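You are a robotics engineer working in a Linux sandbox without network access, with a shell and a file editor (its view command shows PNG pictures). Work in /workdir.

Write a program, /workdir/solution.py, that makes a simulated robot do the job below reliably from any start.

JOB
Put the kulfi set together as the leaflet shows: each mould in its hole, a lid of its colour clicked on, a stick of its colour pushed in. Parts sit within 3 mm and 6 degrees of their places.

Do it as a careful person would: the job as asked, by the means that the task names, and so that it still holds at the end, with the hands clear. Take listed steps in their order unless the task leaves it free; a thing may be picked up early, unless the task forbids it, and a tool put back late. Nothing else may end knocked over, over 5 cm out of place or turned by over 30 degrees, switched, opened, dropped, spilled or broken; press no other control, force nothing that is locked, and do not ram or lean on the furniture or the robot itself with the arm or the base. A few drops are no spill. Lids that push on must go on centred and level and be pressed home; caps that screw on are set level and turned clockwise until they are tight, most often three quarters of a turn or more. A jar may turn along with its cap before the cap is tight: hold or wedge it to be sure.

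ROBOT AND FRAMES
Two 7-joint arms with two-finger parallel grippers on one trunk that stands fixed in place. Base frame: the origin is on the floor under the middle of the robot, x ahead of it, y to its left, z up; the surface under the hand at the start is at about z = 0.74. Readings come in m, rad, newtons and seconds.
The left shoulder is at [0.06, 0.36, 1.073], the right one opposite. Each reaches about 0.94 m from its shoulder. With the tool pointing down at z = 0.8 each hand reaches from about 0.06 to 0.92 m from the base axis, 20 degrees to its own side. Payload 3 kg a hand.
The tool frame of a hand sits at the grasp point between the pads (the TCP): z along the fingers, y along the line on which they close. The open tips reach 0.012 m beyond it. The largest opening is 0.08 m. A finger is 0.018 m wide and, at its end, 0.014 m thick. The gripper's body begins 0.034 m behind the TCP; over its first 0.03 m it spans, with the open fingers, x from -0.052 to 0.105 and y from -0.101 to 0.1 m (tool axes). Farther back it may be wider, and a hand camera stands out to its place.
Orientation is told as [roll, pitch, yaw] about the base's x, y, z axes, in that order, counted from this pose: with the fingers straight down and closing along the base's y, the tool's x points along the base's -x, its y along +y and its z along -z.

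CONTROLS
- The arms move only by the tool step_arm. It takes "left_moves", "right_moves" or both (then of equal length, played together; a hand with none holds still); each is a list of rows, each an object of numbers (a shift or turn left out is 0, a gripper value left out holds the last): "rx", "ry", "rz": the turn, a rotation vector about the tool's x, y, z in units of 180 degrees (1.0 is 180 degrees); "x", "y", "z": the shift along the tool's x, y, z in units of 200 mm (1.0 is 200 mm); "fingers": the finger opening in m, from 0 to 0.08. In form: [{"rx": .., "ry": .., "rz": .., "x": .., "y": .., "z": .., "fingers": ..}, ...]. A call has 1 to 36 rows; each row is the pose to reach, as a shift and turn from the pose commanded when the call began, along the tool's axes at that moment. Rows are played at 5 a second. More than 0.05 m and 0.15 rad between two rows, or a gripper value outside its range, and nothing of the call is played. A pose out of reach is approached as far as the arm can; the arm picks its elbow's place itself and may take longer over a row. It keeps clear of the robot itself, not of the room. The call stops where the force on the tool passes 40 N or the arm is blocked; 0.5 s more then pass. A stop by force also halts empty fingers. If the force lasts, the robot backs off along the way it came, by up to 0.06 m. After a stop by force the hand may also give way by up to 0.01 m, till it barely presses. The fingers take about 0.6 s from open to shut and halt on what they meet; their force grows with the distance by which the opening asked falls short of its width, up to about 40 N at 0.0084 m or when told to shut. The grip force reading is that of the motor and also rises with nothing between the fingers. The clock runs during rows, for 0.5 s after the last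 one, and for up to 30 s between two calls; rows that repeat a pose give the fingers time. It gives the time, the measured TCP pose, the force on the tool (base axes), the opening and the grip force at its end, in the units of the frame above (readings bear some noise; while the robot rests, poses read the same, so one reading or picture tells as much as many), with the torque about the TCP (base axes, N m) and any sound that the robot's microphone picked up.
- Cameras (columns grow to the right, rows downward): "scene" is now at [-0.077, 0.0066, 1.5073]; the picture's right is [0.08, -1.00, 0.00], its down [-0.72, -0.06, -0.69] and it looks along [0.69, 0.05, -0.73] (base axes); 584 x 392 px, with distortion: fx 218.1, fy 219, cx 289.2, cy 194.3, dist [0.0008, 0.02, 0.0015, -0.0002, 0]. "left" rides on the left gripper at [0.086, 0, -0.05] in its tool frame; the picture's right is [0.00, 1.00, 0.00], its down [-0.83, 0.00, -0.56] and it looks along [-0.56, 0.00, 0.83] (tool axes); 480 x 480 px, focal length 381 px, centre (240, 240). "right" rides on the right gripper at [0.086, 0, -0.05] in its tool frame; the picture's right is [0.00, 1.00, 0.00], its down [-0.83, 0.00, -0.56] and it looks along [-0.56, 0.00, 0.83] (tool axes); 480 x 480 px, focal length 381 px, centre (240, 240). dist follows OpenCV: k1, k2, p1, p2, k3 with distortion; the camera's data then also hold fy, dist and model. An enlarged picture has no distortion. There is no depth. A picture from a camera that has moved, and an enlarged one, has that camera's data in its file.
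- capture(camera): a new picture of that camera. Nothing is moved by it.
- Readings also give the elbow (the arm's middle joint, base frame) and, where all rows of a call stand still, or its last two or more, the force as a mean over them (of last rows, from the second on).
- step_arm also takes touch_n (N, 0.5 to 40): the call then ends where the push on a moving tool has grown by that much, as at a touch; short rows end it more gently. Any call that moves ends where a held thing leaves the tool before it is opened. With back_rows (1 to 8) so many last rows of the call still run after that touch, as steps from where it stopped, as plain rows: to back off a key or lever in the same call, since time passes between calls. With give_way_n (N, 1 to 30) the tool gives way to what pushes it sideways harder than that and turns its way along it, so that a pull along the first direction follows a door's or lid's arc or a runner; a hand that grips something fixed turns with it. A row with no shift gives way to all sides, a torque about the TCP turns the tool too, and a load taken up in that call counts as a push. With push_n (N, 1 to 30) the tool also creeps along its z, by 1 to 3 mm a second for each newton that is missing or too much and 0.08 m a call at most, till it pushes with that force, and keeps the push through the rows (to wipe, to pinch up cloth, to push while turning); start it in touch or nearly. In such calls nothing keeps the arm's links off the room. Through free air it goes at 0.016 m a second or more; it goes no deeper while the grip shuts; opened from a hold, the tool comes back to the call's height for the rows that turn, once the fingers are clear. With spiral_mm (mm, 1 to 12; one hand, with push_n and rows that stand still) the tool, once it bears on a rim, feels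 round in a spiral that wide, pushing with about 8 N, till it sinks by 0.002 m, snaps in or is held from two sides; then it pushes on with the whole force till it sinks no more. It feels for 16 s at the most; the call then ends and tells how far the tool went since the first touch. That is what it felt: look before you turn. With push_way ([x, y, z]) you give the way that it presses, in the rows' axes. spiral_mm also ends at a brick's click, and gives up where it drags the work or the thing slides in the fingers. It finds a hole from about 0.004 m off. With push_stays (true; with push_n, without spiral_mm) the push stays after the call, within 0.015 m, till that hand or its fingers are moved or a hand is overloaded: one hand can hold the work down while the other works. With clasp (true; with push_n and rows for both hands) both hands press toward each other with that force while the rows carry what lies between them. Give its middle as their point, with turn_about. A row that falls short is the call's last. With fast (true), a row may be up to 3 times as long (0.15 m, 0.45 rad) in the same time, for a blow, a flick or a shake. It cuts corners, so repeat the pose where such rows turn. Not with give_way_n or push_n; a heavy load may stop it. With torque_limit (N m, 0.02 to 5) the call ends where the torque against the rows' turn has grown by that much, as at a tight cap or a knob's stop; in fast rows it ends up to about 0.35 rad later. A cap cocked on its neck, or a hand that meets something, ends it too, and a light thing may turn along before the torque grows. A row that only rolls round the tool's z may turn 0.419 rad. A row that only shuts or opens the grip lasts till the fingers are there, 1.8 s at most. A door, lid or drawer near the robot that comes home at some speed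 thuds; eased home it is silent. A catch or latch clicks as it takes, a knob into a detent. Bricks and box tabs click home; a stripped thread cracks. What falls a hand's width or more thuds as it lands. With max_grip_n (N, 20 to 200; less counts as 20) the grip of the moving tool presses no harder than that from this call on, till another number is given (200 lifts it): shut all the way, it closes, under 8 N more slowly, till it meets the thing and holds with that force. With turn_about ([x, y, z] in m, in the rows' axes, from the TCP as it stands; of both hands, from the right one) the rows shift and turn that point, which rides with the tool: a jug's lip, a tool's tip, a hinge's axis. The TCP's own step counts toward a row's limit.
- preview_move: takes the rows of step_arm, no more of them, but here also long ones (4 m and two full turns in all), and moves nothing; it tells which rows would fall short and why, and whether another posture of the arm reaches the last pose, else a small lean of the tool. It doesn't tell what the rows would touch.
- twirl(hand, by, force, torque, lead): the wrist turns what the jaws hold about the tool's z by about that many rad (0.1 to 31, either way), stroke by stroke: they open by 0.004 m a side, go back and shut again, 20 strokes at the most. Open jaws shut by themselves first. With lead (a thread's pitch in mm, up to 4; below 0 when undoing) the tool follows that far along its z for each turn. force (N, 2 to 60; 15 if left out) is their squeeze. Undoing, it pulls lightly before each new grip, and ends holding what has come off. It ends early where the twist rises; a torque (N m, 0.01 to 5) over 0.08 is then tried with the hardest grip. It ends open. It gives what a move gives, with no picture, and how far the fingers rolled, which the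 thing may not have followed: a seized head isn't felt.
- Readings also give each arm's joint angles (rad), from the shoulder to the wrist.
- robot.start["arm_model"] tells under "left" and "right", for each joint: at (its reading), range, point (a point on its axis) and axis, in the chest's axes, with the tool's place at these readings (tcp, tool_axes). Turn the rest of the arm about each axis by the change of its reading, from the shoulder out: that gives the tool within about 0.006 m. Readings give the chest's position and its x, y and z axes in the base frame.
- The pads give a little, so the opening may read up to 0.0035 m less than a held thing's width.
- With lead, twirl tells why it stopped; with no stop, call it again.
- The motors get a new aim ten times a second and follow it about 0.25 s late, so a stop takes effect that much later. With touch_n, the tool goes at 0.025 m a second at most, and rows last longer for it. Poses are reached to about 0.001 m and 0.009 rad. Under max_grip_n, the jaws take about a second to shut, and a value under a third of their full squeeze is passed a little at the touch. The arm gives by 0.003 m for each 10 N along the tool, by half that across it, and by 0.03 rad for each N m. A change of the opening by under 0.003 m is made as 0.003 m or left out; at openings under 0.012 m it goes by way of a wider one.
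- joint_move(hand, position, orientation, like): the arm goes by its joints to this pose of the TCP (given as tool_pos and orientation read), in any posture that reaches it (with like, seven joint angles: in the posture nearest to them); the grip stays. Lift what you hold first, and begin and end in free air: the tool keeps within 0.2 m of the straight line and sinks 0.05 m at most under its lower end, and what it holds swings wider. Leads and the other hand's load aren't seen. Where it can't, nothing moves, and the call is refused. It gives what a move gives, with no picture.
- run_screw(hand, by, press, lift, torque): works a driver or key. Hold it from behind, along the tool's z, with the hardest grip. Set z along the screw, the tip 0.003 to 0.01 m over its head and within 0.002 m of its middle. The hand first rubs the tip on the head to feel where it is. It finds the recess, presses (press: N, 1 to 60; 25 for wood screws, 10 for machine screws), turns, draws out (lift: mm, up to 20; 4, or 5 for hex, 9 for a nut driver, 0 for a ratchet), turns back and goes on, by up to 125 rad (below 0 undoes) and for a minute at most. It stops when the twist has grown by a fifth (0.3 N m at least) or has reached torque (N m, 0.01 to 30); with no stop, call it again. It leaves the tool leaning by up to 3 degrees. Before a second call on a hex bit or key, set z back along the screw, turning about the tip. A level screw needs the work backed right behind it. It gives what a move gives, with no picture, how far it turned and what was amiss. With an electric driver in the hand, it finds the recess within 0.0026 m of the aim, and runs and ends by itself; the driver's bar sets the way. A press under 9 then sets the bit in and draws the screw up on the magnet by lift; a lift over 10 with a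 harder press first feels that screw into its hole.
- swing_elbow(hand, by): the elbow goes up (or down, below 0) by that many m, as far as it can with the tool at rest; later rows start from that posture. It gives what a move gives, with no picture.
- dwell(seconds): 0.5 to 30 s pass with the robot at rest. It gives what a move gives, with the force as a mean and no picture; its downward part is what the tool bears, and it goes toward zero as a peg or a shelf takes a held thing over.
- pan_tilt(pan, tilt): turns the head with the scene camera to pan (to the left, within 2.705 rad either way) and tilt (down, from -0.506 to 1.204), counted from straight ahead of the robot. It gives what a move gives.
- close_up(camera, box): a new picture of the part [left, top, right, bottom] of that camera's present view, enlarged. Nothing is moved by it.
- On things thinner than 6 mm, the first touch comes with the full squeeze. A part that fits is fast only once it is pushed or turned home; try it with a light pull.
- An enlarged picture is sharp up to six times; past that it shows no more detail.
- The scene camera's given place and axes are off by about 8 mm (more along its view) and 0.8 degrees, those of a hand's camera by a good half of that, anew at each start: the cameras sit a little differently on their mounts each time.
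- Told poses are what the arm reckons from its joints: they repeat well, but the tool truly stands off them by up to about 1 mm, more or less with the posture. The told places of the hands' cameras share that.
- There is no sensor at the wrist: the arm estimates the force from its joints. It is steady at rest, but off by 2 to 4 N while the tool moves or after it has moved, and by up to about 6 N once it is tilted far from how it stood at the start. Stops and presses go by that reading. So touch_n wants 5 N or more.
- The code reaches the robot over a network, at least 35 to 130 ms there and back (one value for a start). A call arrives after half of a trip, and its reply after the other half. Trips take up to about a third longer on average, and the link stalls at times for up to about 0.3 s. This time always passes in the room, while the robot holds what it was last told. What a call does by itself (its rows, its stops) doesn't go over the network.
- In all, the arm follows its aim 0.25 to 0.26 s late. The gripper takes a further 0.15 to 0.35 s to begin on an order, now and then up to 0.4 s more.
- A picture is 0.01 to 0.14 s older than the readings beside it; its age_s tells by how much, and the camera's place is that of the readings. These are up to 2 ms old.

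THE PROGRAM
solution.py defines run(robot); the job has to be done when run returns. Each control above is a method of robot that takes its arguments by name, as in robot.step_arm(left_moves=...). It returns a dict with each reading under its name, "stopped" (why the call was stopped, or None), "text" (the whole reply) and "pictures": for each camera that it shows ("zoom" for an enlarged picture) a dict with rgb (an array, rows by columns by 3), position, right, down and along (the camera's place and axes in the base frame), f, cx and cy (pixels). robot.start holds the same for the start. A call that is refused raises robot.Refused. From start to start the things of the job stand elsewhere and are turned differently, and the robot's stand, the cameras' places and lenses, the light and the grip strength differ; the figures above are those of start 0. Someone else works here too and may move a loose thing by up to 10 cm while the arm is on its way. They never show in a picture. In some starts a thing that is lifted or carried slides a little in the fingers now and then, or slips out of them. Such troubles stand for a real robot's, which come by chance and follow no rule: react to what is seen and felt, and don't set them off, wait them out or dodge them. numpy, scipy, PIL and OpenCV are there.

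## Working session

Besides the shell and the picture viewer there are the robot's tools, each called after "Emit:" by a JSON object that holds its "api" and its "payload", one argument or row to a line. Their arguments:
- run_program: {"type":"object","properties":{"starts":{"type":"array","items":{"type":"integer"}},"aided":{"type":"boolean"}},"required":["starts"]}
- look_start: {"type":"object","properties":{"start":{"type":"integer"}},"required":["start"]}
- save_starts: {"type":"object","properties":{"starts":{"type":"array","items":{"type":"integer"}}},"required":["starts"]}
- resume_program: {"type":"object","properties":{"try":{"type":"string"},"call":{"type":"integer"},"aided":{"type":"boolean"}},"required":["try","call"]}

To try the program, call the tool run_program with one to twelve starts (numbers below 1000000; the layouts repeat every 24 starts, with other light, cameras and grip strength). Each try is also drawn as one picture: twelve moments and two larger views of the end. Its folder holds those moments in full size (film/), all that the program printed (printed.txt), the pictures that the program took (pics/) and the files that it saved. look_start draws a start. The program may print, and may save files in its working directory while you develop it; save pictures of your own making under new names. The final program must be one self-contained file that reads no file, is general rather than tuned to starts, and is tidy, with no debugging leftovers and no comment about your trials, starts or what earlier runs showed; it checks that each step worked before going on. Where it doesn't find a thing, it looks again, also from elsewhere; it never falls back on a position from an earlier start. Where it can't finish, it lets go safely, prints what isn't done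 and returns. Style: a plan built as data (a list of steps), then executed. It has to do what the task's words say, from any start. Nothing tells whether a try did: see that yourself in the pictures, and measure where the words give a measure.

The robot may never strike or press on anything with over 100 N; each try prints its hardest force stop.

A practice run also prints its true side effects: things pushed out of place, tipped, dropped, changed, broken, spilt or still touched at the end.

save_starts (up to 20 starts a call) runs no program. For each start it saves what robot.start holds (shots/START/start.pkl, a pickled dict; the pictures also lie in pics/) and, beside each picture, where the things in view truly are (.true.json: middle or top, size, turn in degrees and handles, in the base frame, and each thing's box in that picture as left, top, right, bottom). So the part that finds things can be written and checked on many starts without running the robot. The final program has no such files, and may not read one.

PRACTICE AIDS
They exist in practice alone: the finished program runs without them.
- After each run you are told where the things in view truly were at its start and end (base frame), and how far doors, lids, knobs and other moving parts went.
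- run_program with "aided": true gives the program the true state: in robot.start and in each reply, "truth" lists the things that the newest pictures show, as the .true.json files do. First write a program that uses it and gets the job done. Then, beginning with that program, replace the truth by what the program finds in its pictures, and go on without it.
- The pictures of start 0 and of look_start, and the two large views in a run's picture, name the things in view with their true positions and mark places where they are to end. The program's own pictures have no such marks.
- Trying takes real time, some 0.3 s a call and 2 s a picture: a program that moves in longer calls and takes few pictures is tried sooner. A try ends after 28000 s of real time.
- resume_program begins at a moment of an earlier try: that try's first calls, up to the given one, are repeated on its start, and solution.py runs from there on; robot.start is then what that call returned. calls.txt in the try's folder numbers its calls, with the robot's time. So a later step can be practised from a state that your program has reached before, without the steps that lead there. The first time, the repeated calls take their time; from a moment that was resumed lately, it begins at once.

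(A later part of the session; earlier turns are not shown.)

Emit:
{"api": "run_program", "payload": {
  "starts": [65,66,67,68,69,70,71,72],
  "aided": true
}}

```text
start 65: the program ran to its end; ended at 1269 s after 689 calls; force stops 0; side effects: none; picture: runs/031_start65/film.png
truly, at the start (base frame, m): kulfi stand middle [0.773, 0.044, 0.765], turned -117.0 degrees; red mould middle [0.717, 0.449, 0.78], turned -32.0 degrees; red stick middle [0.488, -0.055, 0.791], turned -88.0 degrees; yellow mould middle [0.563, 0.299, 0.78], turned -24.0 degrees; yellow stick middle [0.484, 0.08, 0.791], turned -88.0 degrees; green mould middle [0.585, 0.092, 0.78], turned -16.0 degrees; green stick middle [0.49, -0.1, 0.791], turned -88.0 degrees; blue mould middle [0.644, 0.262, 0.78], turned -120.0 degrees; blue stick middle [0.487, -0.01, 0.791], turned -88.0 degrees; pink mould middle [0.815, 0.356, 0.78], turned 159.0 degrees; pink stick middle [0.491, -0.145, 0.791], turned -88.0 degrees; purple mould middle [0.686, 0.347, 0.78], turned 81.0 degrees; purple stick middle [0.485, 0.035, 0.791], turned -88.0 degrees; red lid middle [0.522, -0.348, 0.749], turned -169.0 degrees; yellow lid middle [0.831, -0.396, 0.749], turned -81.0 degrees; green lid middle [0.579, -0.045, 0.749], turned -108.0 degrees
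truly, at the end (base frame, m): kulfi stand middle [0.698, -0.001, 0.765], turned -98.0 degrees; red mould middle [0.742, 0.064, 0.788], turned -64.0 degrees; red stick middle [0.488, -0.055, 0.791], turned -88.0 degrees; yellow mould middle [0.733, -0.006, 0.788], turned -44.0 degrees; yellow stick middle [0.484, 0.08, 0.791], turned -88.0 degrees; green mould middle [0.724, -0.076, 0.788], turned -16.0 degrees; green stick middle [0.49, -0.1, 0.791], turned -88.0 degrees; blue mould middle [0.672, 0.072, 0.788], turned -132.0 degrees; blue stick middle [0.487, -0.01, 0.791], turned -88.0 degrees; pink mould middle [0.664, 0.004, 0.788], turned 151.0 degrees; pink stick middle [0.491, -0.145, 0.791], turned -88.0 degrees; purple mould middle [0.653, -0.066, 0.788], turned 76.0 degrees; purple stick middle [0.485, 0.035, 0.791], turned -88.0 degrees; red lid middle [0.742, 0.064, 0.829], turned -2.0 degrees; yellow lid middle [0.733, -0.006, 0.829], turned -1.0 degrees; green lid middle [0.616, -0.023, 0.755], turned 125.0 degrees
[155s p31] !! CHAOS drop green lid [559.5 168.1 866.7]
[157s p31] !! clear the room round the stand: the green lid slipped out of the fingers
[428s p89] !! CHAOS drop green lid [639.1  47.5 884.8]
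[431s p89] !! fit the green lid: the green lid slipped out of the fingers
[519s p113] !! SEARCH ('lid', 'green') ('sup 0.85 lean 15', array([615.1, -21.7, 755.2]), 'err[-0.9  1.3  0.2]', 15)
[519s p113] !! fit the green lid: found no way to bring the green lid to its seat
[584s p131] !! fit the green lid: found no way to bring the green lid to its seat
[847s p184] !! fit the green lid: found no way to bring the green lid to its seat
[913s p202] !! fit the green lid: found no way to bring the green lid to its seat
[981s p220] !! fit the green lid: found no way to bring the green lid to its seat
[1058s p238] !! fit the green lid: found no way to bring the green lid to its seat
[1127s p256] !! fit the green lid: found no way to bring the green lid to its seat
[1190s p274] !! fit the green lid: found no way to bring the green lid to its seat
[1260s p292] !! fit the green lid: found no way to bring the green lid to its seat
[1269s p292] !! Not done: fit the green lid; fit the green stick; fit the yellow stick; fit the red stick; fit the purple stick; fit the pink stick; f
[1269s p292] !! END cpu 171 home 11

start 66: the program ran to its end; ended at 1348 s after 758 calls; force stops 1, the hardest at 40 N; side effects: none; picture: runs/031_start66/film.png
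truly, at the start (base frame, m): kulfi stand middle [0.721, 0.14, 0.765], turned -95.0 degrees; red mould middle [0.591, 0.409, 0.78], turned 84.0 degrees; red stick middle [0.539, 0.07, 0.791], turned -89.0 degrees; yellow mould middle [0.791, 0.31, 0.78], turned -120.0 degrees; yellow stick middle [0.536, 0.205, 0.791], turned -89.0 degrees; green mould middle [0.709, 0.369, 0.78], turned -24.0 degrees; green stick middle [0.54, 0.025, 0.791], turned -89.0 degrees; blue mould middle [0.785, 0.458, 0.78], turned 29.0 degrees; blue stick middle [0.538, 0.115, 0.791], turned -89.0 degrees; pink mould middle [0.658, 0.499, 0.78], turned -173.0 degrees; pink stick middle [0.541, -0.02, 0.791], turned -89.0 degrees; purple mould middle [0.564, 0.288, 0.78], turned -136.0 degrees; purple stick middle [0.537, 0.16, 0.791], turned -89.0 degrees; red lid middle [0.636, -0.113, 0.749], turned 14.0 degrees; yellow lid middle [0.554, -0.118, 0.749], turned 89.0 degrees; green lid middle [0.777, -0.059, 0.749], turned -24.0 degrees
truly, at the end (base frame, m): kulfi stand middle [0.662, 0.066, 0.765], turned -85.0 degrees; red mould middle [0.691, 0.139, 0.788], turned 64.0 degrees; red stick middle [0.539, 0.07, 0.791], turned -89.0 degrees; yellow mould middle [0.697, 0.069, 0.788], turned -137.0 degrees; yellow stick middle [0.536, 0.205, 0.791], turned -89.0 degrees; green mould middle [0.703, 0.0, 0.788], turned -55.0 degrees; green stick middle [0.54, 0.025, 0.791], turned -89.0 degrees; blue mould middle [0.621, 0.131, 0.788], turned 19.0 degrees; blue stick middle [0.538, 0.115, 0.791], turned -89.0 degrees; pink mould middle [0.628, 0.063, 0.788], turned 167.0 degrees; pink stick middle [0.541, -0.02, 0.791], turned -89.0 degrees; purple mould middle [0.632, -0.007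, 0.788], turned -130.0 degrees; purple stick middle [0.537, 0.16, 0.791], turned -89.0 degrees; red lid middle [0.691, 0.139, 0.829], turned 5.0 degrees; yellow lid middle [0.697, 0.069, 0.829], turned -176.0 degrees; green lid middle [0.652, -0.069, 0.749], turned 29.0 degrees
[332s p73] !! CHAOS drop green lid [691.2 -19.9 903.7]
[335s p73] !! fit the green lid: the green lid slipped out of the fingers
[413s p93] !! fit the green lid: the green lid lies the other way up
[473s p111] !! fit the green lid: found no way to bring the green lid to its seat
[640s p147] !! CHAOS drop purple lid [719.1 -82.3 889.3]
[643s p147] !! fit the purple lid: the purple lid slipped out of the fingers
[732s p169] !! CHAOS drop purple lid [718.1 -82.2 867.1]
[735s p169] !! fit the purple lid: the purple lid slipped out of the fingers
[926s p212] !! fit the green lid: found no way to bring the green lid to its seat
[987s p230] !! fit the green lid: found no way to bring the green lid to its seat
[1054s p248] !! fit the green lid: found no way to bring the green lid to its seat
[1121s p266] !! fit the green lid: found no way to bring the green lid to its seat
[1197s p284] !! fit the green lid: found no way to bring the green lid to its seat
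[1267s p302] !! fit the green lid: found no way to bring the green lid to its seat
[1335s p320] !! fit the green lid: found no way to bring the green lid to its seat
[1348s p320] !! Not done: fit the green lid; fit the green stick; fit the yellow stick; fit the red stick; fit the purple stick; fit the pink stick; f
[1348s p320] !! END cpu 208 home 11

start 67: the program ran to its end; ended at 1251 s after 704 calls; force stops 0; side effects: none; picture: runs/031_start67/film.png
truly, at the start (base frame, m): kulfi stand middle [0.727, 0.094, 0.765], turned -115.0 degrees; red mould middle [0.49, 0.263, 0.78], turned -127.0 degrees; red stick middle [0.515, 0.029, 0.791], turned -94.0 degrees; yellow mould middle [0.645, 0.314, 0.78], turned -116.0 degrees; yellow stick middle [0.525, 0.164, 0.791], turned -94.0 degrees; green mould middle [0.575, 0.388, 0.78], turned 124.0 degrees; green stick middle [0.512, -0.015, 0.791], turned -94.0 degrees; blue mould middle [0.722, 0.401, 0.78], turned -58.0 degrees; blue stick middle [0.519, 0.074, 0.791], turned -94.0 degrees; pink mould middle [0.569, 0.305, 0.78], turned 30.0 degrees; pink stick middle [0.508, -0.06, 0.791], turned -94.0 degrees; purple mould middle [0.794, 0.356, 0.78], turned 67.0 degrees; purple stick middle [0.522, 0.119, 0.791], turned -94.0 degrees; red lid middle [0.629, -0.238, 0.749], turned -69.0 degrees; yellow lid middle [0.849, -0.415, 0.749], turned 116.0 degrees; green lid middle [0.711, -0.386, 0.749], turned 36.0 degrees
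truly, at the end (base frame, m): kulfi stand middle [0.652, 0.033, 0.765], turned -105.0 degrees; red mould middle [0.704, 0.091, 0.788], turned -138.0 degrees; red stick middle [0.515, 0.029, 0.791], turned -94.0 degrees; yellow mould middle [0.687, 0.024, 0.788], turned -137.0 degrees; yellow stick middle [0.525, 0.164, 0.791], turned -94.0 degrees; green mould middle [0.667, -0.043, 0.788], turned 85.0 degrees; green stick middle [0.512, -0.015, 0.791], turned -94.0 degrees; blue mould middle [0.638, 0.111, 0.788], turned -87.0 degrees; blue stick middle [0.519, 0.074, 0.791], turned -94.0 degrees; pink mould middle [0.62, 0.042, 0.788], turned 9.0 degrees; pink stick middle [0.508, -0.06, 0.791], turned -94.0 degrees; purple mould middle [0.601, -0.025, 0.788], turned 47.0 degrees; purple stick middle [0.522, 0.119, 0.791], turned -94.0 degrees; red lid middle [0.704, 0.091, 0.829], turned -102.0 degrees; yellow lid middle [0.687, 0.024, 0.829], turned -95.0 degrees; green lid middle [0.667, -0.043, 0.829], turned 26.0 degrees
[368s p80] !! CHAOS drop yellow lid [ 768.2 -202.2  884.8]
[370s p80] !! fit the yellow lid: the yellow lid slipped out of the fingers
[572s p123] !! CHAOS drop pink lid [606.5 -77.  895.4]
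[575s p123] !! fit the pink lid: the pink lid slipped out of the fingers
[666s p147] !! SEARCH ('lid', 'pink') ('sup 0.87 lean 61', array([599.1, -85.9, 765.2]), '', None)
[666s p147] !! fit the pink lid: found no way to bring the pink lid to its seat
[736s p165] !! fit the pink lid: found no way to bring the pink lid to its seat
[848s p190] !! fit the pink lid: found no way to bring the pink lid to its seat
[907s p208] !! fit the pink lid: found no way to bring the pink lid to its seat
[972s p226] !! fit the pink lid: found no way to bring the pink lid to its seat
[1037s p244] !! fit the pink lid: found no way to bring the pink lid to its seat
[1110s p262] !! fit the pink lid: found no way to bring the pink lid to its seat
[1176s p280] !! fit the pink lid: found no way to bring the pink lid to its seat
[1241s p298] !! fit the pink lid: found no way to bring the pink lid to its seat
[1251s p298] !! Not done: fit the pink lid; fit the green stick; fit the yellow stick; fit the red stick; fit the purple stick; fit the pink stick; fi
[1251s p298] !! END cpu 170 home 11

start 68: the program ran to its end; ended at 1850 s after 1068 calls; force stops 0; side effects: none; picture: runs/031_start68/film.png
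truly, at the start (base frame, m): kulfi stand middle [0.742, 0.069, 0.765], turned 160.0 degrees; red mould middle [0.688, 0.232, 0.78], turned 34.0 degrees; red stick middle [0.548, 0.08, 0.791], turned -95.0 degrees; yellow mould middle [0.655, 0.312, 0.78], turned -161.0 degrees; yellow stick middle [0.559, 0.214, 0.791], turned -95.0 degrees; green mould middle [0.851, 0.351, 0.78], turned 137.0 degrees; green stick middle [0.544, 0.035, 0.791], turned -95.0 degrees; blue mould middle [0.62, 0.46, 0.78], turned 83.0 degrees; blue stick middle [0.552, 0.124, 0.791], turned -95.0 degrees; pink mould middle [0.489, 0.323, 0.78], turned 179.0 degrees; pink stick middle [0.541, -0.01, 0.791], turned -95.0 degrees; purple mould middle [0.459, 0.185, 0.78], turned -148.0 degrees; purple stick middle [0.555, 0.169, 0.791], turned -95.0 degrees; red lid middle [0.834, -0.202, 0.749], turned -151.0 degrees; yellow lid middle [0.81, -0.11, 0.749], turned 137.0 degrees; green lid middle [0.5, -0.199, 0.749], turned 172.0 degrees
truly, at the end (base frame, m): kulfi stand middle [0.682, 0.009, 0.765], turned 90.0 degrees; red mould middle [0.716, 0.08, 0.788], turned 64.0 degrees; red stick middle [0.548, 0.08, 0.791], turned -95.0 degrees; yellow mould middle [0.716, 0.009, 0.788], turned 126.0 degrees; yellow stick middle [0.559, 0.214, 0.791], turned -95.0 degrees; green mould middle [0.715, -0.061, 0.788], turned 70.0 degrees; green stick middle [0.544, 0.035, 0.791], turned -95.0 degrees; blue mould middle [0.647, 0.08, 0.788], turned 62.0 degrees; blue stick middle [0.552, 0.124, 0.791], turned -95.0 degrees; pink mould middle [0.646, 0.009, 0.788], turned 178.0 degrees; pink stick middle [0.541, -0.01, 0.791], turned -95.0 degrees; purple mould middle [0.646, -0.06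, 0.788], turned -148.0 degrees; purple stick middle [0.555, 0.169, 0.791], turned -95.0 degrees; red lid middle [0.834, -0.202, 0.749], turned -151.0 degrees; yellow lid middle [0.72, 0.002, 0.83], turned -28.0 degrees; green lid middle [0.715, -0.061, 0.829], turned 154.0 degrees
[208s p41] !! fit the yellow mould: the yellow mould is not where it was
[476s p105] !! CHAOS drop yellow lid [671.6 -93.  894. ]
[478s p105] !! fit the yellow lid: the yellow lid slipped out of the fingers
[565s p127] !! CHAOS drop yellow lid [723.3  -5.6 903.2]
[567s p127] !! fit the yellow lid: the yellow lid slipped out of the fingers
[698s p163] !! SEARCH ('mould', 'yellow') None
[770s p181] !! SEARCH ('lid', 'yellow') None
[770s p181] !! fit the yellow mould: the yellow mould is not in sight
[912s p217] !! SEARCH ('mould', 'yellow') None
[931s p223] !! SEARCH ('lid', 'yellow') ('sup 0.63 lean 159', array([720.7,   3. , 827.5]), 'err[ 0.7  1.  -2.5]', 180)
[931s p223] !! fit the yellow mould: the yellow mould is not in sight
[1056s p259] !! SEARCH ('mould', 'yellow') None
[1056s p259] !! fit the yellow mould: the yellow mould is not in sight
[1193s p295] !! SEARCH ('mould', 'yellow') None
[1193s p295] !! fit the yellow mould: the yellow mould is not in sight
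[1331s p331] !! SEARCH ('mould', 'yellow') None
[1331s p331] !! fit the yellow mould: the yellow mould is not in sight
[1451s p367] !! SEARCH ('mould', 'yellow') None
[1451s p367] !! fit the yellow mould: the yellow mould is not in sight
[1591s p403] !! SEARCH ('mould', 'yellow') None
[1591s p403] !! fit the yellow mould: the yellow mould is not in sight
[1724s p439] !! SEARCH ('mould', 'yellow') None
[1724s p439] !! fit the yellow mould: the yellow mould is not in sight
[1842s p475] !! SEARCH ('mould', 'yellow') None
[1842s p475] !! fit the yellow mould: the yellow mould is not in sight
[1850s p475] !! Not done: fit the yellow mould; fit the yellow lid; fit the red lid; fit the purple lid; fit the pink lid; fit the blue lid; fit the g
[1850s p475] !! END cpu 218 home 6

start 69: the program ran to its end; ended at 1397 s after 784 calls; force stops 0; side effects: none; picture: runs/031_start69/film.png
truly, at the start (base frame, m): kulfi stand middle [0.826, 0.119, 0.765], turned -6.0 degrees; red mould middle [0.601, 0.44, 0.78], turned 107.0 degrees; red stick middle [0.621, 0.191, 0.791], turned -87.0 degrees; yellow mould middle [0.785, 0.295, 0.78], turned 136.0 degrees; yellow stick middle [0.613, 0.326, 0.791], turned -87.0 degrees; green mould middle [0.678, 0.51, 0.78], turned 107.0 degrees; green stick middle [0.623, 0.146, 0.791], turned -87.0 degrees; blue mould middle [0.888, 0.278, 0.78], turned -178.0 degrees; blue stick middle [0.618, 0.236, 0.791], turned -87.0 degrees; pink mould middle [0.907, 0.416, 0.78], turned 166.0 degrees; pink stick middle [0.625, 0.102, 0.791], turned -87.0 degrees; purple mould middle [0.701, 0.432, 0.78], turned 159.0 degrees; purple stick middle [0.616, 0.281, 0.791], turned -87.0 degrees; red lid middle [0.647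, -0.183, 0.749], turned 94.0 degrees; yellow lid middle [0.676, -0.084, 0.749], turned 68.0 degrees; green lid middle [0.64, 0.014, 0.749], turned 121.0 degrees
truly, at the end (base frame, m): kulfi stand middle [0.708, -0.017, 0.765], turned 54.0 degrees; red mould middle [0.777, 0.019, 0.788], turned 67.0 degrees; red stick middle [0.777, 0.018, 0.826], turned -60.0 degrees; yellow mould middle [0.737, -0.038, 0.788], turned 117.0 degrees; yellow stick middle [0.737, -0.038, 0.826], turned -111.0 degrees; green mould middle [0.696, -0.095, 0.788], turned 56.0 degrees; green stick middle [0.696, -0.096, 0.826], turned -100.0 degrees; blue mould middle [0.721, 0.06, 0.788], turned 112.0 degrees; blue stick middle [0.721, 0.059, 0.826], turned -100.0 degrees; pink mould middle [0.68, 0.003, 0.788], turned 78.0 degrees; pink stick middle [0.68, 0.003, 0.826], turned -100.0 degrees; purple mould middle [0.639, -0.054, 0.788], turned 118.0 degrees; purple stick middle [0.639, -0.055, 0.826], turned -120.0 degrees; red lid middle [0.777, 0.019, 0.829], turned -3.0 degrees; yellow lid middle [0.737, -0.038, 0.829], turned 98.0 degrees; green lid middle [0.696, -0.095, 0.829], turned 31.0 degrees
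[179s p38] !! draw the stand into reach: the pink lid is not where it was
[244s p54] !! CHAOS drop pink lid [ 690.4 -191.8  867.2]
[246s p54] !! draw the stand into reach: the pink lid slipped out of the fingers
[302s p67] !! draw the stand into reach: the pink lid lies the other way up
[372s p83] !! CHAOS drop red lid [ 630.9 -335.6  865.4]
[375s p83] !! draw the stand into reach: the red lid slipped out of the fingers
[665s p144] !! CHAOS drop green lid [ 699.1 -223.6  880.3]
[668s p144] !! fit the green lid: the green lid slipped out of the fingers
[744s p163] !! fit the green lid: the green lid lies the other way up
[808s p181] !! fit the green lid: found no way to bring the green lid to its seat
[1062s p234] !! fit the green lid: found no way to bring the green lid to its seat
[1397s p307] !! The kulfi set is put together.
[1397s p307] !! END cpu 198 home 18

start 70: the program ran to its end; ended at 1126 s after 641 calls; force stops 0; side effects: none; picture: runs/031_start70/film.png
truly, at the start (base frame, m): kulfi stand middle [0.752, -0.053, 0.765], turned -148.0 degrees; red mould middle [0.524, 0.272, 0.78], turned -116.0 degrees; red stick middle [0.502, -0.085, 0.791], turned -94.0 degrees; yellow mould middle [0.742, 0.103, 0.78], turned 11.0 degrees; yellow stick middle [0.511, 0.05, 0.791], turned -94.0 degrees; green mould middle [0.737, 0.176, 0.78], turned 44.0 degrees; green stick middle [0.499, -0.13, 0.791], turned -94.0 degrees; blue mould middle [0.613, 0.172, 0.78], turned -111.0 degrees; blue stick middle [0.505, -0.04, 0.791], turned -94.0 degrees; pink mould middle [0.503, 0.198, 0.78], turned 14.0 degrees; pink stick middle [0.497, -0.175, 0.791], turned -94.0 degrees; purple mould middle [0.625, 0.335, 0.78], turned -143.0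 degrees; purple stick middle [0.508, 0.005, 0.791], turned -94.0 degrees; red lid middle [0.721, -0.39, 0.749], turned -168.0 degrees; yellow lid middle [0.55, -0.379, 0.749], turned 55.0 degrees; green lid middle [0.697, -0.23, 0.749], turned 44.0 degrees
truly, at the end (base frame, m): kulfi stand middle [0.678, -0.054, 0.765], turned -138.0 degrees; red mould middle [0.754, -0.034, 0.788], turned -52.0 degrees; red stick middle [0.754, -0.034, 0.826], turned -103.0 degrees; yellow mould middle [0.701, -0.08, 0.788], turned -10.0 degrees; yellow stick middle [0.702, -0.08, 0.826], turned -73.0 degrees; green mould middle [0.649, -0.126, 0.788], turned 23.0 degrees; green stick middle [0.65, -0.126, 0.826], turned -84.0 degrees; blue mould middle [0.706, 0.019, 0.788], turned -138.0 degrees; blue stick middle [0.706, 0.018, 0.826], turned -94.0 degrees; pink mould middle [0.654, -0.028, 0.788], turned -6.0 degrees; pink stick middle [0.654, -0.028, 0.826], turned -73.0 degrees; purple mould middle [0.602, -0.074, 0.788], turned -173.0 degrees; purple stick middle [0.602, -0.074, 0.826], turned -94.0 degrees; red lid middle [0.754, -0.034, 0.829], turned -175.0 degrees; yellow lid middle [0.701, -0.08, 0.829], turned 56.0 degrees; green lid middle [0.649, -0.126, 0.829], turned 40.0 degrees
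[205s p43] !! fit the red mould: the red mould is not where it was
[451s p100] !! CHAOS drop yellow lid [ 633.3 -214.5  888.8]
[454s p100] !! fit the yellow lid: the yellow lid slipped out of the fingers
[583s p131] !! CHAOS drop red lid [ 738.8 -214.2  887. ]
[585s p131] !! fit the red lid: the red lid slipped out of the fingers
[712s p160] !! CHAOS drop purple lid [ 718.2 -183.6  883.3]
[715s p160] !! fit the purple lid: the purple lid slipped out of the fingers
[1126s p247] !! The kulfi set is put together.
[1126s p247] !! END cpu 150 home 18

start 71: the program ran to its end; ended at 1959 s after 1091 calls; force stops 0; side effects: none; picture: runs/031_start71/film.png
truly, at the start (base frame, m): kulfi stand middle [0.787, 0.004, 0.765], turned 16.0 degrees; red mould middle [0.667, 0.161, 0.78], turned 39.0 degrees; red stick middle [0.579, -0.024, 0.791], turned -90.0 degrees; yellow mould middle [0.861, 0.182, 0.78], turned 32.0 degrees; yellow stick middle [0.579, 0.111, 0.791], turned -90.0 degrees; green mould middle [0.54, 0.282, 0.78], turned 95.0 degrees; green stick middle [0.579, -0.069, 0.791], turned -90.0 degrees; blue mould middle [0.627, 0.265, 0.78], turned -93.0 degrees; blue stick middle [0.579, 0.021, 0.791], turned -90.0 degrees; pink mould middle [0.799, 0.317, 0.78], turned 112.0 degrees; pink stick middle [0.579, -0.114, 0.791], turned -90.0 degrees; purple mould middle [0.65, 0.359, 0.78], turned -74.0 degrees; purple stick middle [0.579, 0.066, 0.791], turned -90.0 degrees; red lid middle [0.601, -0.207, 0.749], turned -71.0 degrees; yellow lid middle [0.865, -0.393, 0.749], turned -119.0 degrees; green lid middle [0.835, -0.256, 0.749], turned 151.0 degrees
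truly, at the end (base frame, m): kulfi stand middle [0.712, 0.005, 0.765], turned 86.0 degrees; red mould middle [0.751, 0.074, 0.788], turned 60.0 degrees; red stick middle [0.579, -0.024, 0.791], turned -90.0 degrees; yellow mould middle [0.748, 0.003, 0.788], turned -17.0 degrees; yellow stick middle [0.579, 0.111, 0.791], turned -90.0 degrees; green mould middle [0.743, -0.066, 0.788], turned 93.0 degrees; green stick middle [0.579, -0.069, 0.791], turned -90.0 degrees; blue mould middle [0.682, 0.077, 0.788], turned -101.0 degrees; blue stick middle [0.579, 0.021, 0.791], turned -90.0 degrees; pink mould middle [0.677, 0.007, 0.788], turned 114.0 degrees; pink stick middle [0.579, -0.114, 0.791], turned -90.0 degrees; purple mould middle [0.673, -0.062, 0.788], turned -77.0 degrees; purple stick middle [0.579, 0.066, 0.791], turned -90.0 degrees; red lid middle [0.722, -0.042, 0.812], turned -177.0 degrees; yellow lid middle [0.748, 0.003, 0.829], turned 174.0 degrees; green lid middle [0.687, -0.127, 0.749], turned 123.0 degrees
[352s p73] !! CHAOS drop green lid [738.5 -73.8 904.9]
[355s p73] !! fit the green lid: the green lid slipped out of the fingers
[429s p92] !! fit the green lid: the green lid lies the other way up
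[488s p110] !! fit the green lid: found no way to bring the green lid to its seat
[628s p139] !! CHAOS drop red lid [699.3 -16.4 891.8]
[631s p139] !! fit the red lid: the red lid slipped out of the fingers
[723s p163] !! SEARCH ('lid', 'red') ('sup 0.68 lean 148', array([722.4, -41.6, 810.9]), 'err[ 0.4  0.4 -1.1]', 120)
[723s p163] !! fit the red lid: found no way to bring the red lid to its seat
[784s p181] !! fit the red lid: found no way to bring the red lid to its seat
[914s p210] !! CHAOS drop pink lid [ 619.8 -284.6  874. ]
[917s p210] !! fit the pink lid: the pink lid slipped out of the fingers
[1052s p242] !! fit the green lid: found no way to bring the green lid to its seat
[1113s p260] !! fit the green lid: found no way to bring the green lid to its seat
[1179s p278] !! fit the green lid: found no way to bring the green lid to its seat
[1246s p296] !! fit the red lid: found no way to bring the red lid to its seat
[1322s p314] !! fit the red lid: found no way to bring the red lid to its seat
[1388s p332] !! fit the red lid: found no way to bring the red lid to its seat
[1453s p350] !! fit the green lid: found no way to bring the green lid to its seat
[1530s p368] !! fit the green lid: found no way to bring the green lid to its seat
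[1596s p386] !! fit the green lid: found no way to bring the green lid to its seat
[1665s p404] !! fit the red lid: found no way to bring the red lid to its seat
[1741s p422] !! fit the red lid: found no way to bring the red lid to its seat
[1806s p440] !! fit the red lid: found no way to bring the red lid to its seat
[1872s p458] !! fit the green lid: found no way to bring the green lid to its seat
[1950s p476] !! fit the red lid: found no way to bring the red lid to its seat
[1959s p476] !! Not done: fit the green lid; fit the red lid; fit the green stick; fit the yellow stick; fit the red stick; fit the purple stick; fit 
[1959s p476] !! END cpu 264 home 10

start 72: the program ran to its end; ended at 959 s after 552 calls; force stops 0; side effects: none; picture: runs/031_start72/film.png
truly, at the start (base frame, m): kulfi stand middle [0.727, 0.124, 0.765], turned 165.0 degrees; red mould middle [0.816, 0.291, 0.78], turned -116.0 degrees; red stick middle [0.501, 0.108, 0.791], turned -86.0 degrees; yellow mould middle [0.625, 0.464, 0.78], turned -18.0 degrees; yellow stick middle [0.49, 0.242, 0.791], turned -86.0 degrees; green mould middle [0.551, 0.481, 0.78], turned -22.0 degrees; green stick middle [0.504, 0.063, 0.791], turned -86.0 degrees; blue mould middle [0.726, 0.268, 0.78], turned 44.0 degrees; blue stick middle [0.497, 0.153, 0.791], turned -86.0 degrees; pink mould middle [0.567, 0.326, 0.78], turned 30.0 degrees; pink stick middle [0.508, 0.018, 0.791], turned -86.0 degrees; purple mould middle [0.779, 0.382, 0.78], turned -51.0 degrees; purple stick middle [0.494, 0.197, 0.791], turned -86.0 degrees; red lid middle [0.65, -0.173, 0.749], turned -175.0 degrees; yellow lid middle [0.502, -0.179, 0.749], turned -103.0 degrees; green lid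 middle [0.781, -0.273, 0.749], turned 92.0 degrees
truly, at the end (base frame, m): kulfi stand middle [0.667, 0.065, 0.765], turned 125.0 degrees; red mould middle [0.655, 0.142, 0.788], turned -124.0 degrees; red stick middle [0.656, 0.142, 0.826], turned -75.0 degrees; yellow mould middle [0.696, 0.085, 0.788], turned -60.0 degrees; yellow stick middle [0.697, 0.085, 0.826], turned -66.0 degrees; green mould middle [0.737, 0.028, 0.788], turned -63.0 degrees; green stick middle [0.737, 0.028, 0.826], turned -75.0 degrees; blue mould middle [0.598, 0.102, 0.788], turned 4.0 degrees; blue stick middle [0.599, 0.102, 0.826], turned -86.0 degrees; pink mould middle [0.638, 0.045, 0.788], turned 11.0 degrees; pink stick middle [0.638, 0.046, 0.826], turned -95.0 degrees; purple mould middle [0.679, -0.013, 0.788], turned -104.0 degrees; purple stick middle [0.679, -0.013, 0.826], turned -66.0 degrees; red lid middle [0.655, 0.142, 0.829], turned 147.0 degrees; yellow lid middle [0.696, 0.085, 0.829], turned -105.0 degrees; green lid middle [0.737, 0.028, 0.829], turned 122.0 degrees
[414s p90] !! CHAOS drop red lid [ 649.7 -133.2  872. ]
[417s p90] !! fit the red lid: the red lid slipped out of the fingers
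[591s p129] !! CHAOS drop pink lid [609.4 -24.7 886.3]
[593s p129] !! fit the pink lid: the pink lid slipped out of the fingers
[959s p209] !! The kulfi set is put together.
[959s p209] !! END cpu 139 home 18
```

```bash
cd /workdir; ls; ls dev | head -100; wc -l src/*.py; cat dev/build.sh; cat dev/chaos.py; cat dev/tail.py
```

```text
__pycache__
dev
pics
runs
shots
solution.py
src
start0
a1.py
brief.py
build.sh
chaos.py
common.py
ed.py
fails.py
lib.py
m.png
m0.png
m1.png
m2.png
m3.png
m4.png
m5.png
mont.py
mont2.py
multi.py
o1.txt
o2.txt
resume.py
sheet.py
show.py
src_v2
src_v3
src_v4
src_v5
src_v6
t1.py
t10.py
t11.py
t12.py
t13.py
t14.py
t15.py
t16.py
t17.py
t18.py
t19.py
t2.py
t20.py
t21.py
t22.py
t23.py
t24.py
t25.py
t26.py
t27.py
t28.py
t29.py
t3.py
t30.py
t31.py
t32.py
t33.py
t34.py
t35.py
t36.py
t37.py
t38.py
t39.py
t4.py
t40.py
t41.py
t42.py
t43.py
t44.py
t45.py
t46.py
t47.py
t48.py
t5.py
t6.py
t7.py
t8.py
t9.py
tail.py
truth.txt
v.png
  234 src/a_head.py
  606 src/b_vision.py
  228 src/c_arms.py
  173 src/d_planner.py
  538 src/e_job.py
   62 src/f_run.py
 1841 total
#!/bin/bash
cd /workdir
cat src/[a-z]_*.py > solution.py
if [ "$1" = dev ]; then cat dev/tail.py >> solution.py; fi
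python -m py_compile solution.py && wc -l solution.py

# ---- fault injection (practice only): lets some loads fall on their way
_CH = dict(rng=None, plan=None, count={})
_travel0 = Hand.travel
def _travel(hand, goal, things, fingers=None):
    if _CH['rng'] is None:
        rng = _CH['rng'] = np.random.default_rng(int(abs(hand.robot.start['right_tool_pos'][0]) * 1e4) + int(hand.robot.start['pictures']['left']['rgb'].sum()) % 1000)
        _CH['plan'] = {(k, int(rng.integers(1, 7))) for k in KINDS_DROPPED}
    if hand.load and _CH.get('armed') == hand.load.key:
        _CH['armed'] = None
        go = hand.go
        def cut(poses, **k):
            n = max(1, int(len(poses) * _CH['rng'].uniform(0.2, 1.05)))
            go(poses[:n], **k)
            print('CHAOS drop', hand.load.name, hand.held.middle * 1e3)
            hand.fingers(min(0.08, hand.width + 0.012)); hand.fingers(0.0)
        hand.go = cut
        try: return _travel0(hand, goal, things, fingers)
        finally: del hand.go
    return _travel0(hand, goal, things, fingers)
Hand.travel = _travel
def _arm(r, j, g):
    k = g.load.kind; n = _CH['count'][k] = _CH['count'].get(k, 0) + 1
    if (k, n) in _CH['plan']: _CH['armed'] = g.load.key
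_wrap(Job, 'pick', after=_arm)
KINDS_DROPPED = ['lid', 'lid', 'lid']


# ================= dev logging (not in the final program)
import pickle, time, sys
np.set_printoptions(precision=1, suppress=True, linewidth=200)
_T = {}; _S = dict(clock=0, pic=0, depth=0); _VIEWS = []
import builtins
_LINES = []
def _log(*a): _LINES.append(" ".join(map(str, (f"[{_S['clock']:.0f}s p{_S['pic']}]", *a))))
def print(*a): _log('!!', *a); builtins.print(_LINES[-1][:150])
def _true(thing):
    return _T.get("kulfi stand" if thing.kind == "stand" else thing.name)
def _err(thing):
    t = _true(thing)
    return "" if t is None else f"err{(thing.middle - t['centre']) * 1e3}"
class _Robot:
    def __init__(s, r): s.r = r; s.start = r.start; s.Refused = r.Refused
    def __getattr__(s, name):
        def call(**kw):
            o = getattr(s.r, name)(**kw)
            if 'clock' in o: _S['clock'] = o['clock']
            if name == 'capture':
                _S['pic'] += 1; _T.clear()
                for t in o.get('truth') or []: _T[t['name']] = t
            if name == 'step_arm':
                side = 'left' if 'left_moves' in kw else 'right'
                for l in o['text'].split('\n'):
                    if 'out of reach' in l: _log('   SHORT', l[:4], l[l.find('('):], o[side + '_joint angles'], o[side + '_tool_pos'], o[side + '_orientation'])
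                if (o['stopped'] or o.get('heard')):
                    st = (o['stopped'] or '')
                    st = 'touch' if 'as much as was asked' in st else st
                    _log('   stop', st, kw.get('touch_n'), 'heard', o.get('heard'), 'z %.4f' % o[side + '_tool_pos'][2], 'F', o[side + '_contact_force'], 'gap', o[side + '_finger_gap'])
            return o
        return call
def _wrap(cls, name, before=None, after=None):
    f = getattr(cls, name)
    def g(*a, **k):
        if before: before(*a, **k)
        r = f(*a, **k)
        if after: after(r, *a, **k)
        return r
    setattr(cls, name, g)
def _ang(axes):
    y, p, r = Rotation.from_matrix(axes @ DOWN).as_euler('ZYX', degrees=True); return f"yaw {y:.0f} tilt {-p:.0f}"
_wrap(Job, 'pick', before=lambda j, g: _log('PICK', g.load.name, g.hand.side, 'cost %.2f' % g.cost, 'w %.0f' % (g.width * 1e3), 'at', j.parts[g.load.key].foot * 1e3, 'lean %.0f' % np.degrees(j.parts[g.load.key].lean), _ang(g.pose.axes)))
_wrap(Hand, 'unwind', before=lambda h: _log('   unwind', h.side, h.joints))
def _fo(r, h, poses, **k):
    if len(poses) == 3 and k.get('touch_n'): _log('   servo hover', (_S['from'] - poses[0].at) * 1e3, 'end', (h.pose.at - poses[2].at)[:2] * 1e3)
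_wrap(Hand, 'follow', before=lambda h, *a, **k: _S.update({'from': h.pose.at}), after=_fo)
_wrap(Job, 'insert', before=lambda j, t: _log(' INSERT cost %.2f' % t.cost, t.goal.foot * 1e3, _ang(t.axes)))
_wrap(Job, 'put_down', before=lambda j, t: _log(' PUT cost %.2f' % t.cost, t.goal.foot * 1e3, 'lean %.0f' % np.degrees(t.goal.lean), _ang(t.axes)))
_wrap(Job, 'press_from_above', before=lambda j, p: print(' PRESS ABOVE', p.name, p.foot * 1e3))
_wrap(Bench, 'sight', after=lambda r, j, hand, thing, **k: _log('   sight', thing.name, 'sup %.2f' % r.support, 'shift', (r.foot - thing.foot) * 1e3, _err(r)))
def _ml(r, hand, view):
    d = (hand.load.foot - _S['load'].foot) * 1e3
    _log('   load sup %.2f' % hand.load.support, 'moved %.1f' % length(d), 'foot', hand.load.foot * 1e3, 'axis', np.degrees(hand.load.axis[:2]), _err(hand.held))
_wrap(Hand, 'measure_load', before=lambda hand, view: _S.update(load=hand.load), after=_ml)
_wrap(Bench, 'measure_seat', after=lambda r, j, key, view: _log('   seat off', (r.foot - j.seat(key).foot) * 1e3, _err(r)[:0]))
_wrap(Bench, 'find_all', before=lambda j, v: _log('FIND ALL'), after=lambda r, j, v: _log('   found; weak', [(t.name, round(float(t.support), 2)) for t in [j.stand, j.rack] + j.loose(*KINDS) if t.support < 0.7], 'missing', j.missing(), 'home', len(j.home)))
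def _se(r, j, key, v):
    p = j.parts.get(key); t = p and _true(p)
    print('SEARCH', key, p and ('sup %.2f lean %.0f' % (p.support, np.degrees(p.lean)), p.middle * 1e3, _err(p), t and t.get('tilt')))
_wrap(Bench, 'search', after=_se)
_fit = fit
def fit(things, views, slack, *a, **k):
    r = _fit(things, views, slack, *a, **k)
    if slack is IN_SEAT: _log('   seated sup %.2f' % r[0].support, (r[0].foot - things[0].foot) * 1e3, 'lean %.1f' % np.degrees(r[0].lean))
    return r
_plan_stand = plan_stand
def plan_stand(*a):
    r = _plan_stand(*a); _log('STAND', a[0].foot * 1e3, '%.0f' % np.degrees(a[0].yaw), 'shift', r[0] * 1e3, 'twist %.0f' % np.degrees(r[1]), [p.name for p in r[2]]); return r
_look = Hand.look
def _look2(hand, scene):
    v = _look(hand, scene); _VIEWS.append(dict(n=_S['pic'], side=hand.side, gap=hand.gap, mount=hand.mount.copy(), load=hand.load and vars(hand.load).copy(), truth=dict(_T), things=[vars(t).copy() for t in _S['job'].things()])); return v
Hand.look = _look2
_make_plan = make_plan
def make_plan(colours):
    j = _S['job']
    _log('LEARNT', colours, [(h.mount * 1e3).round(1).tolist() for h in j.hands]); _log('   sup', [round(float(t.support), 2) for t in j.things()])
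    pickle.dump([vars(t) for t in j.things()], open('things.pkl', 'wb'))
    return _make_plan(colours)
_wrap(Bench, '__init__', after=lambda r, j, robot: _S.update(job=j))
_run = run
def run(robot):
    t0 = time.process_time()
    try:
        _run(_Robot(robot))
    finally:
        pickle.dump(_VIEWS, open('views.pkl', 'wb')); print('END cpu %.0f' % (time.process_time() - t0), 'home', len(_S['job'].home))
        open('log.txt', 'w').write("\n".join(_LINES) + "\n")
```

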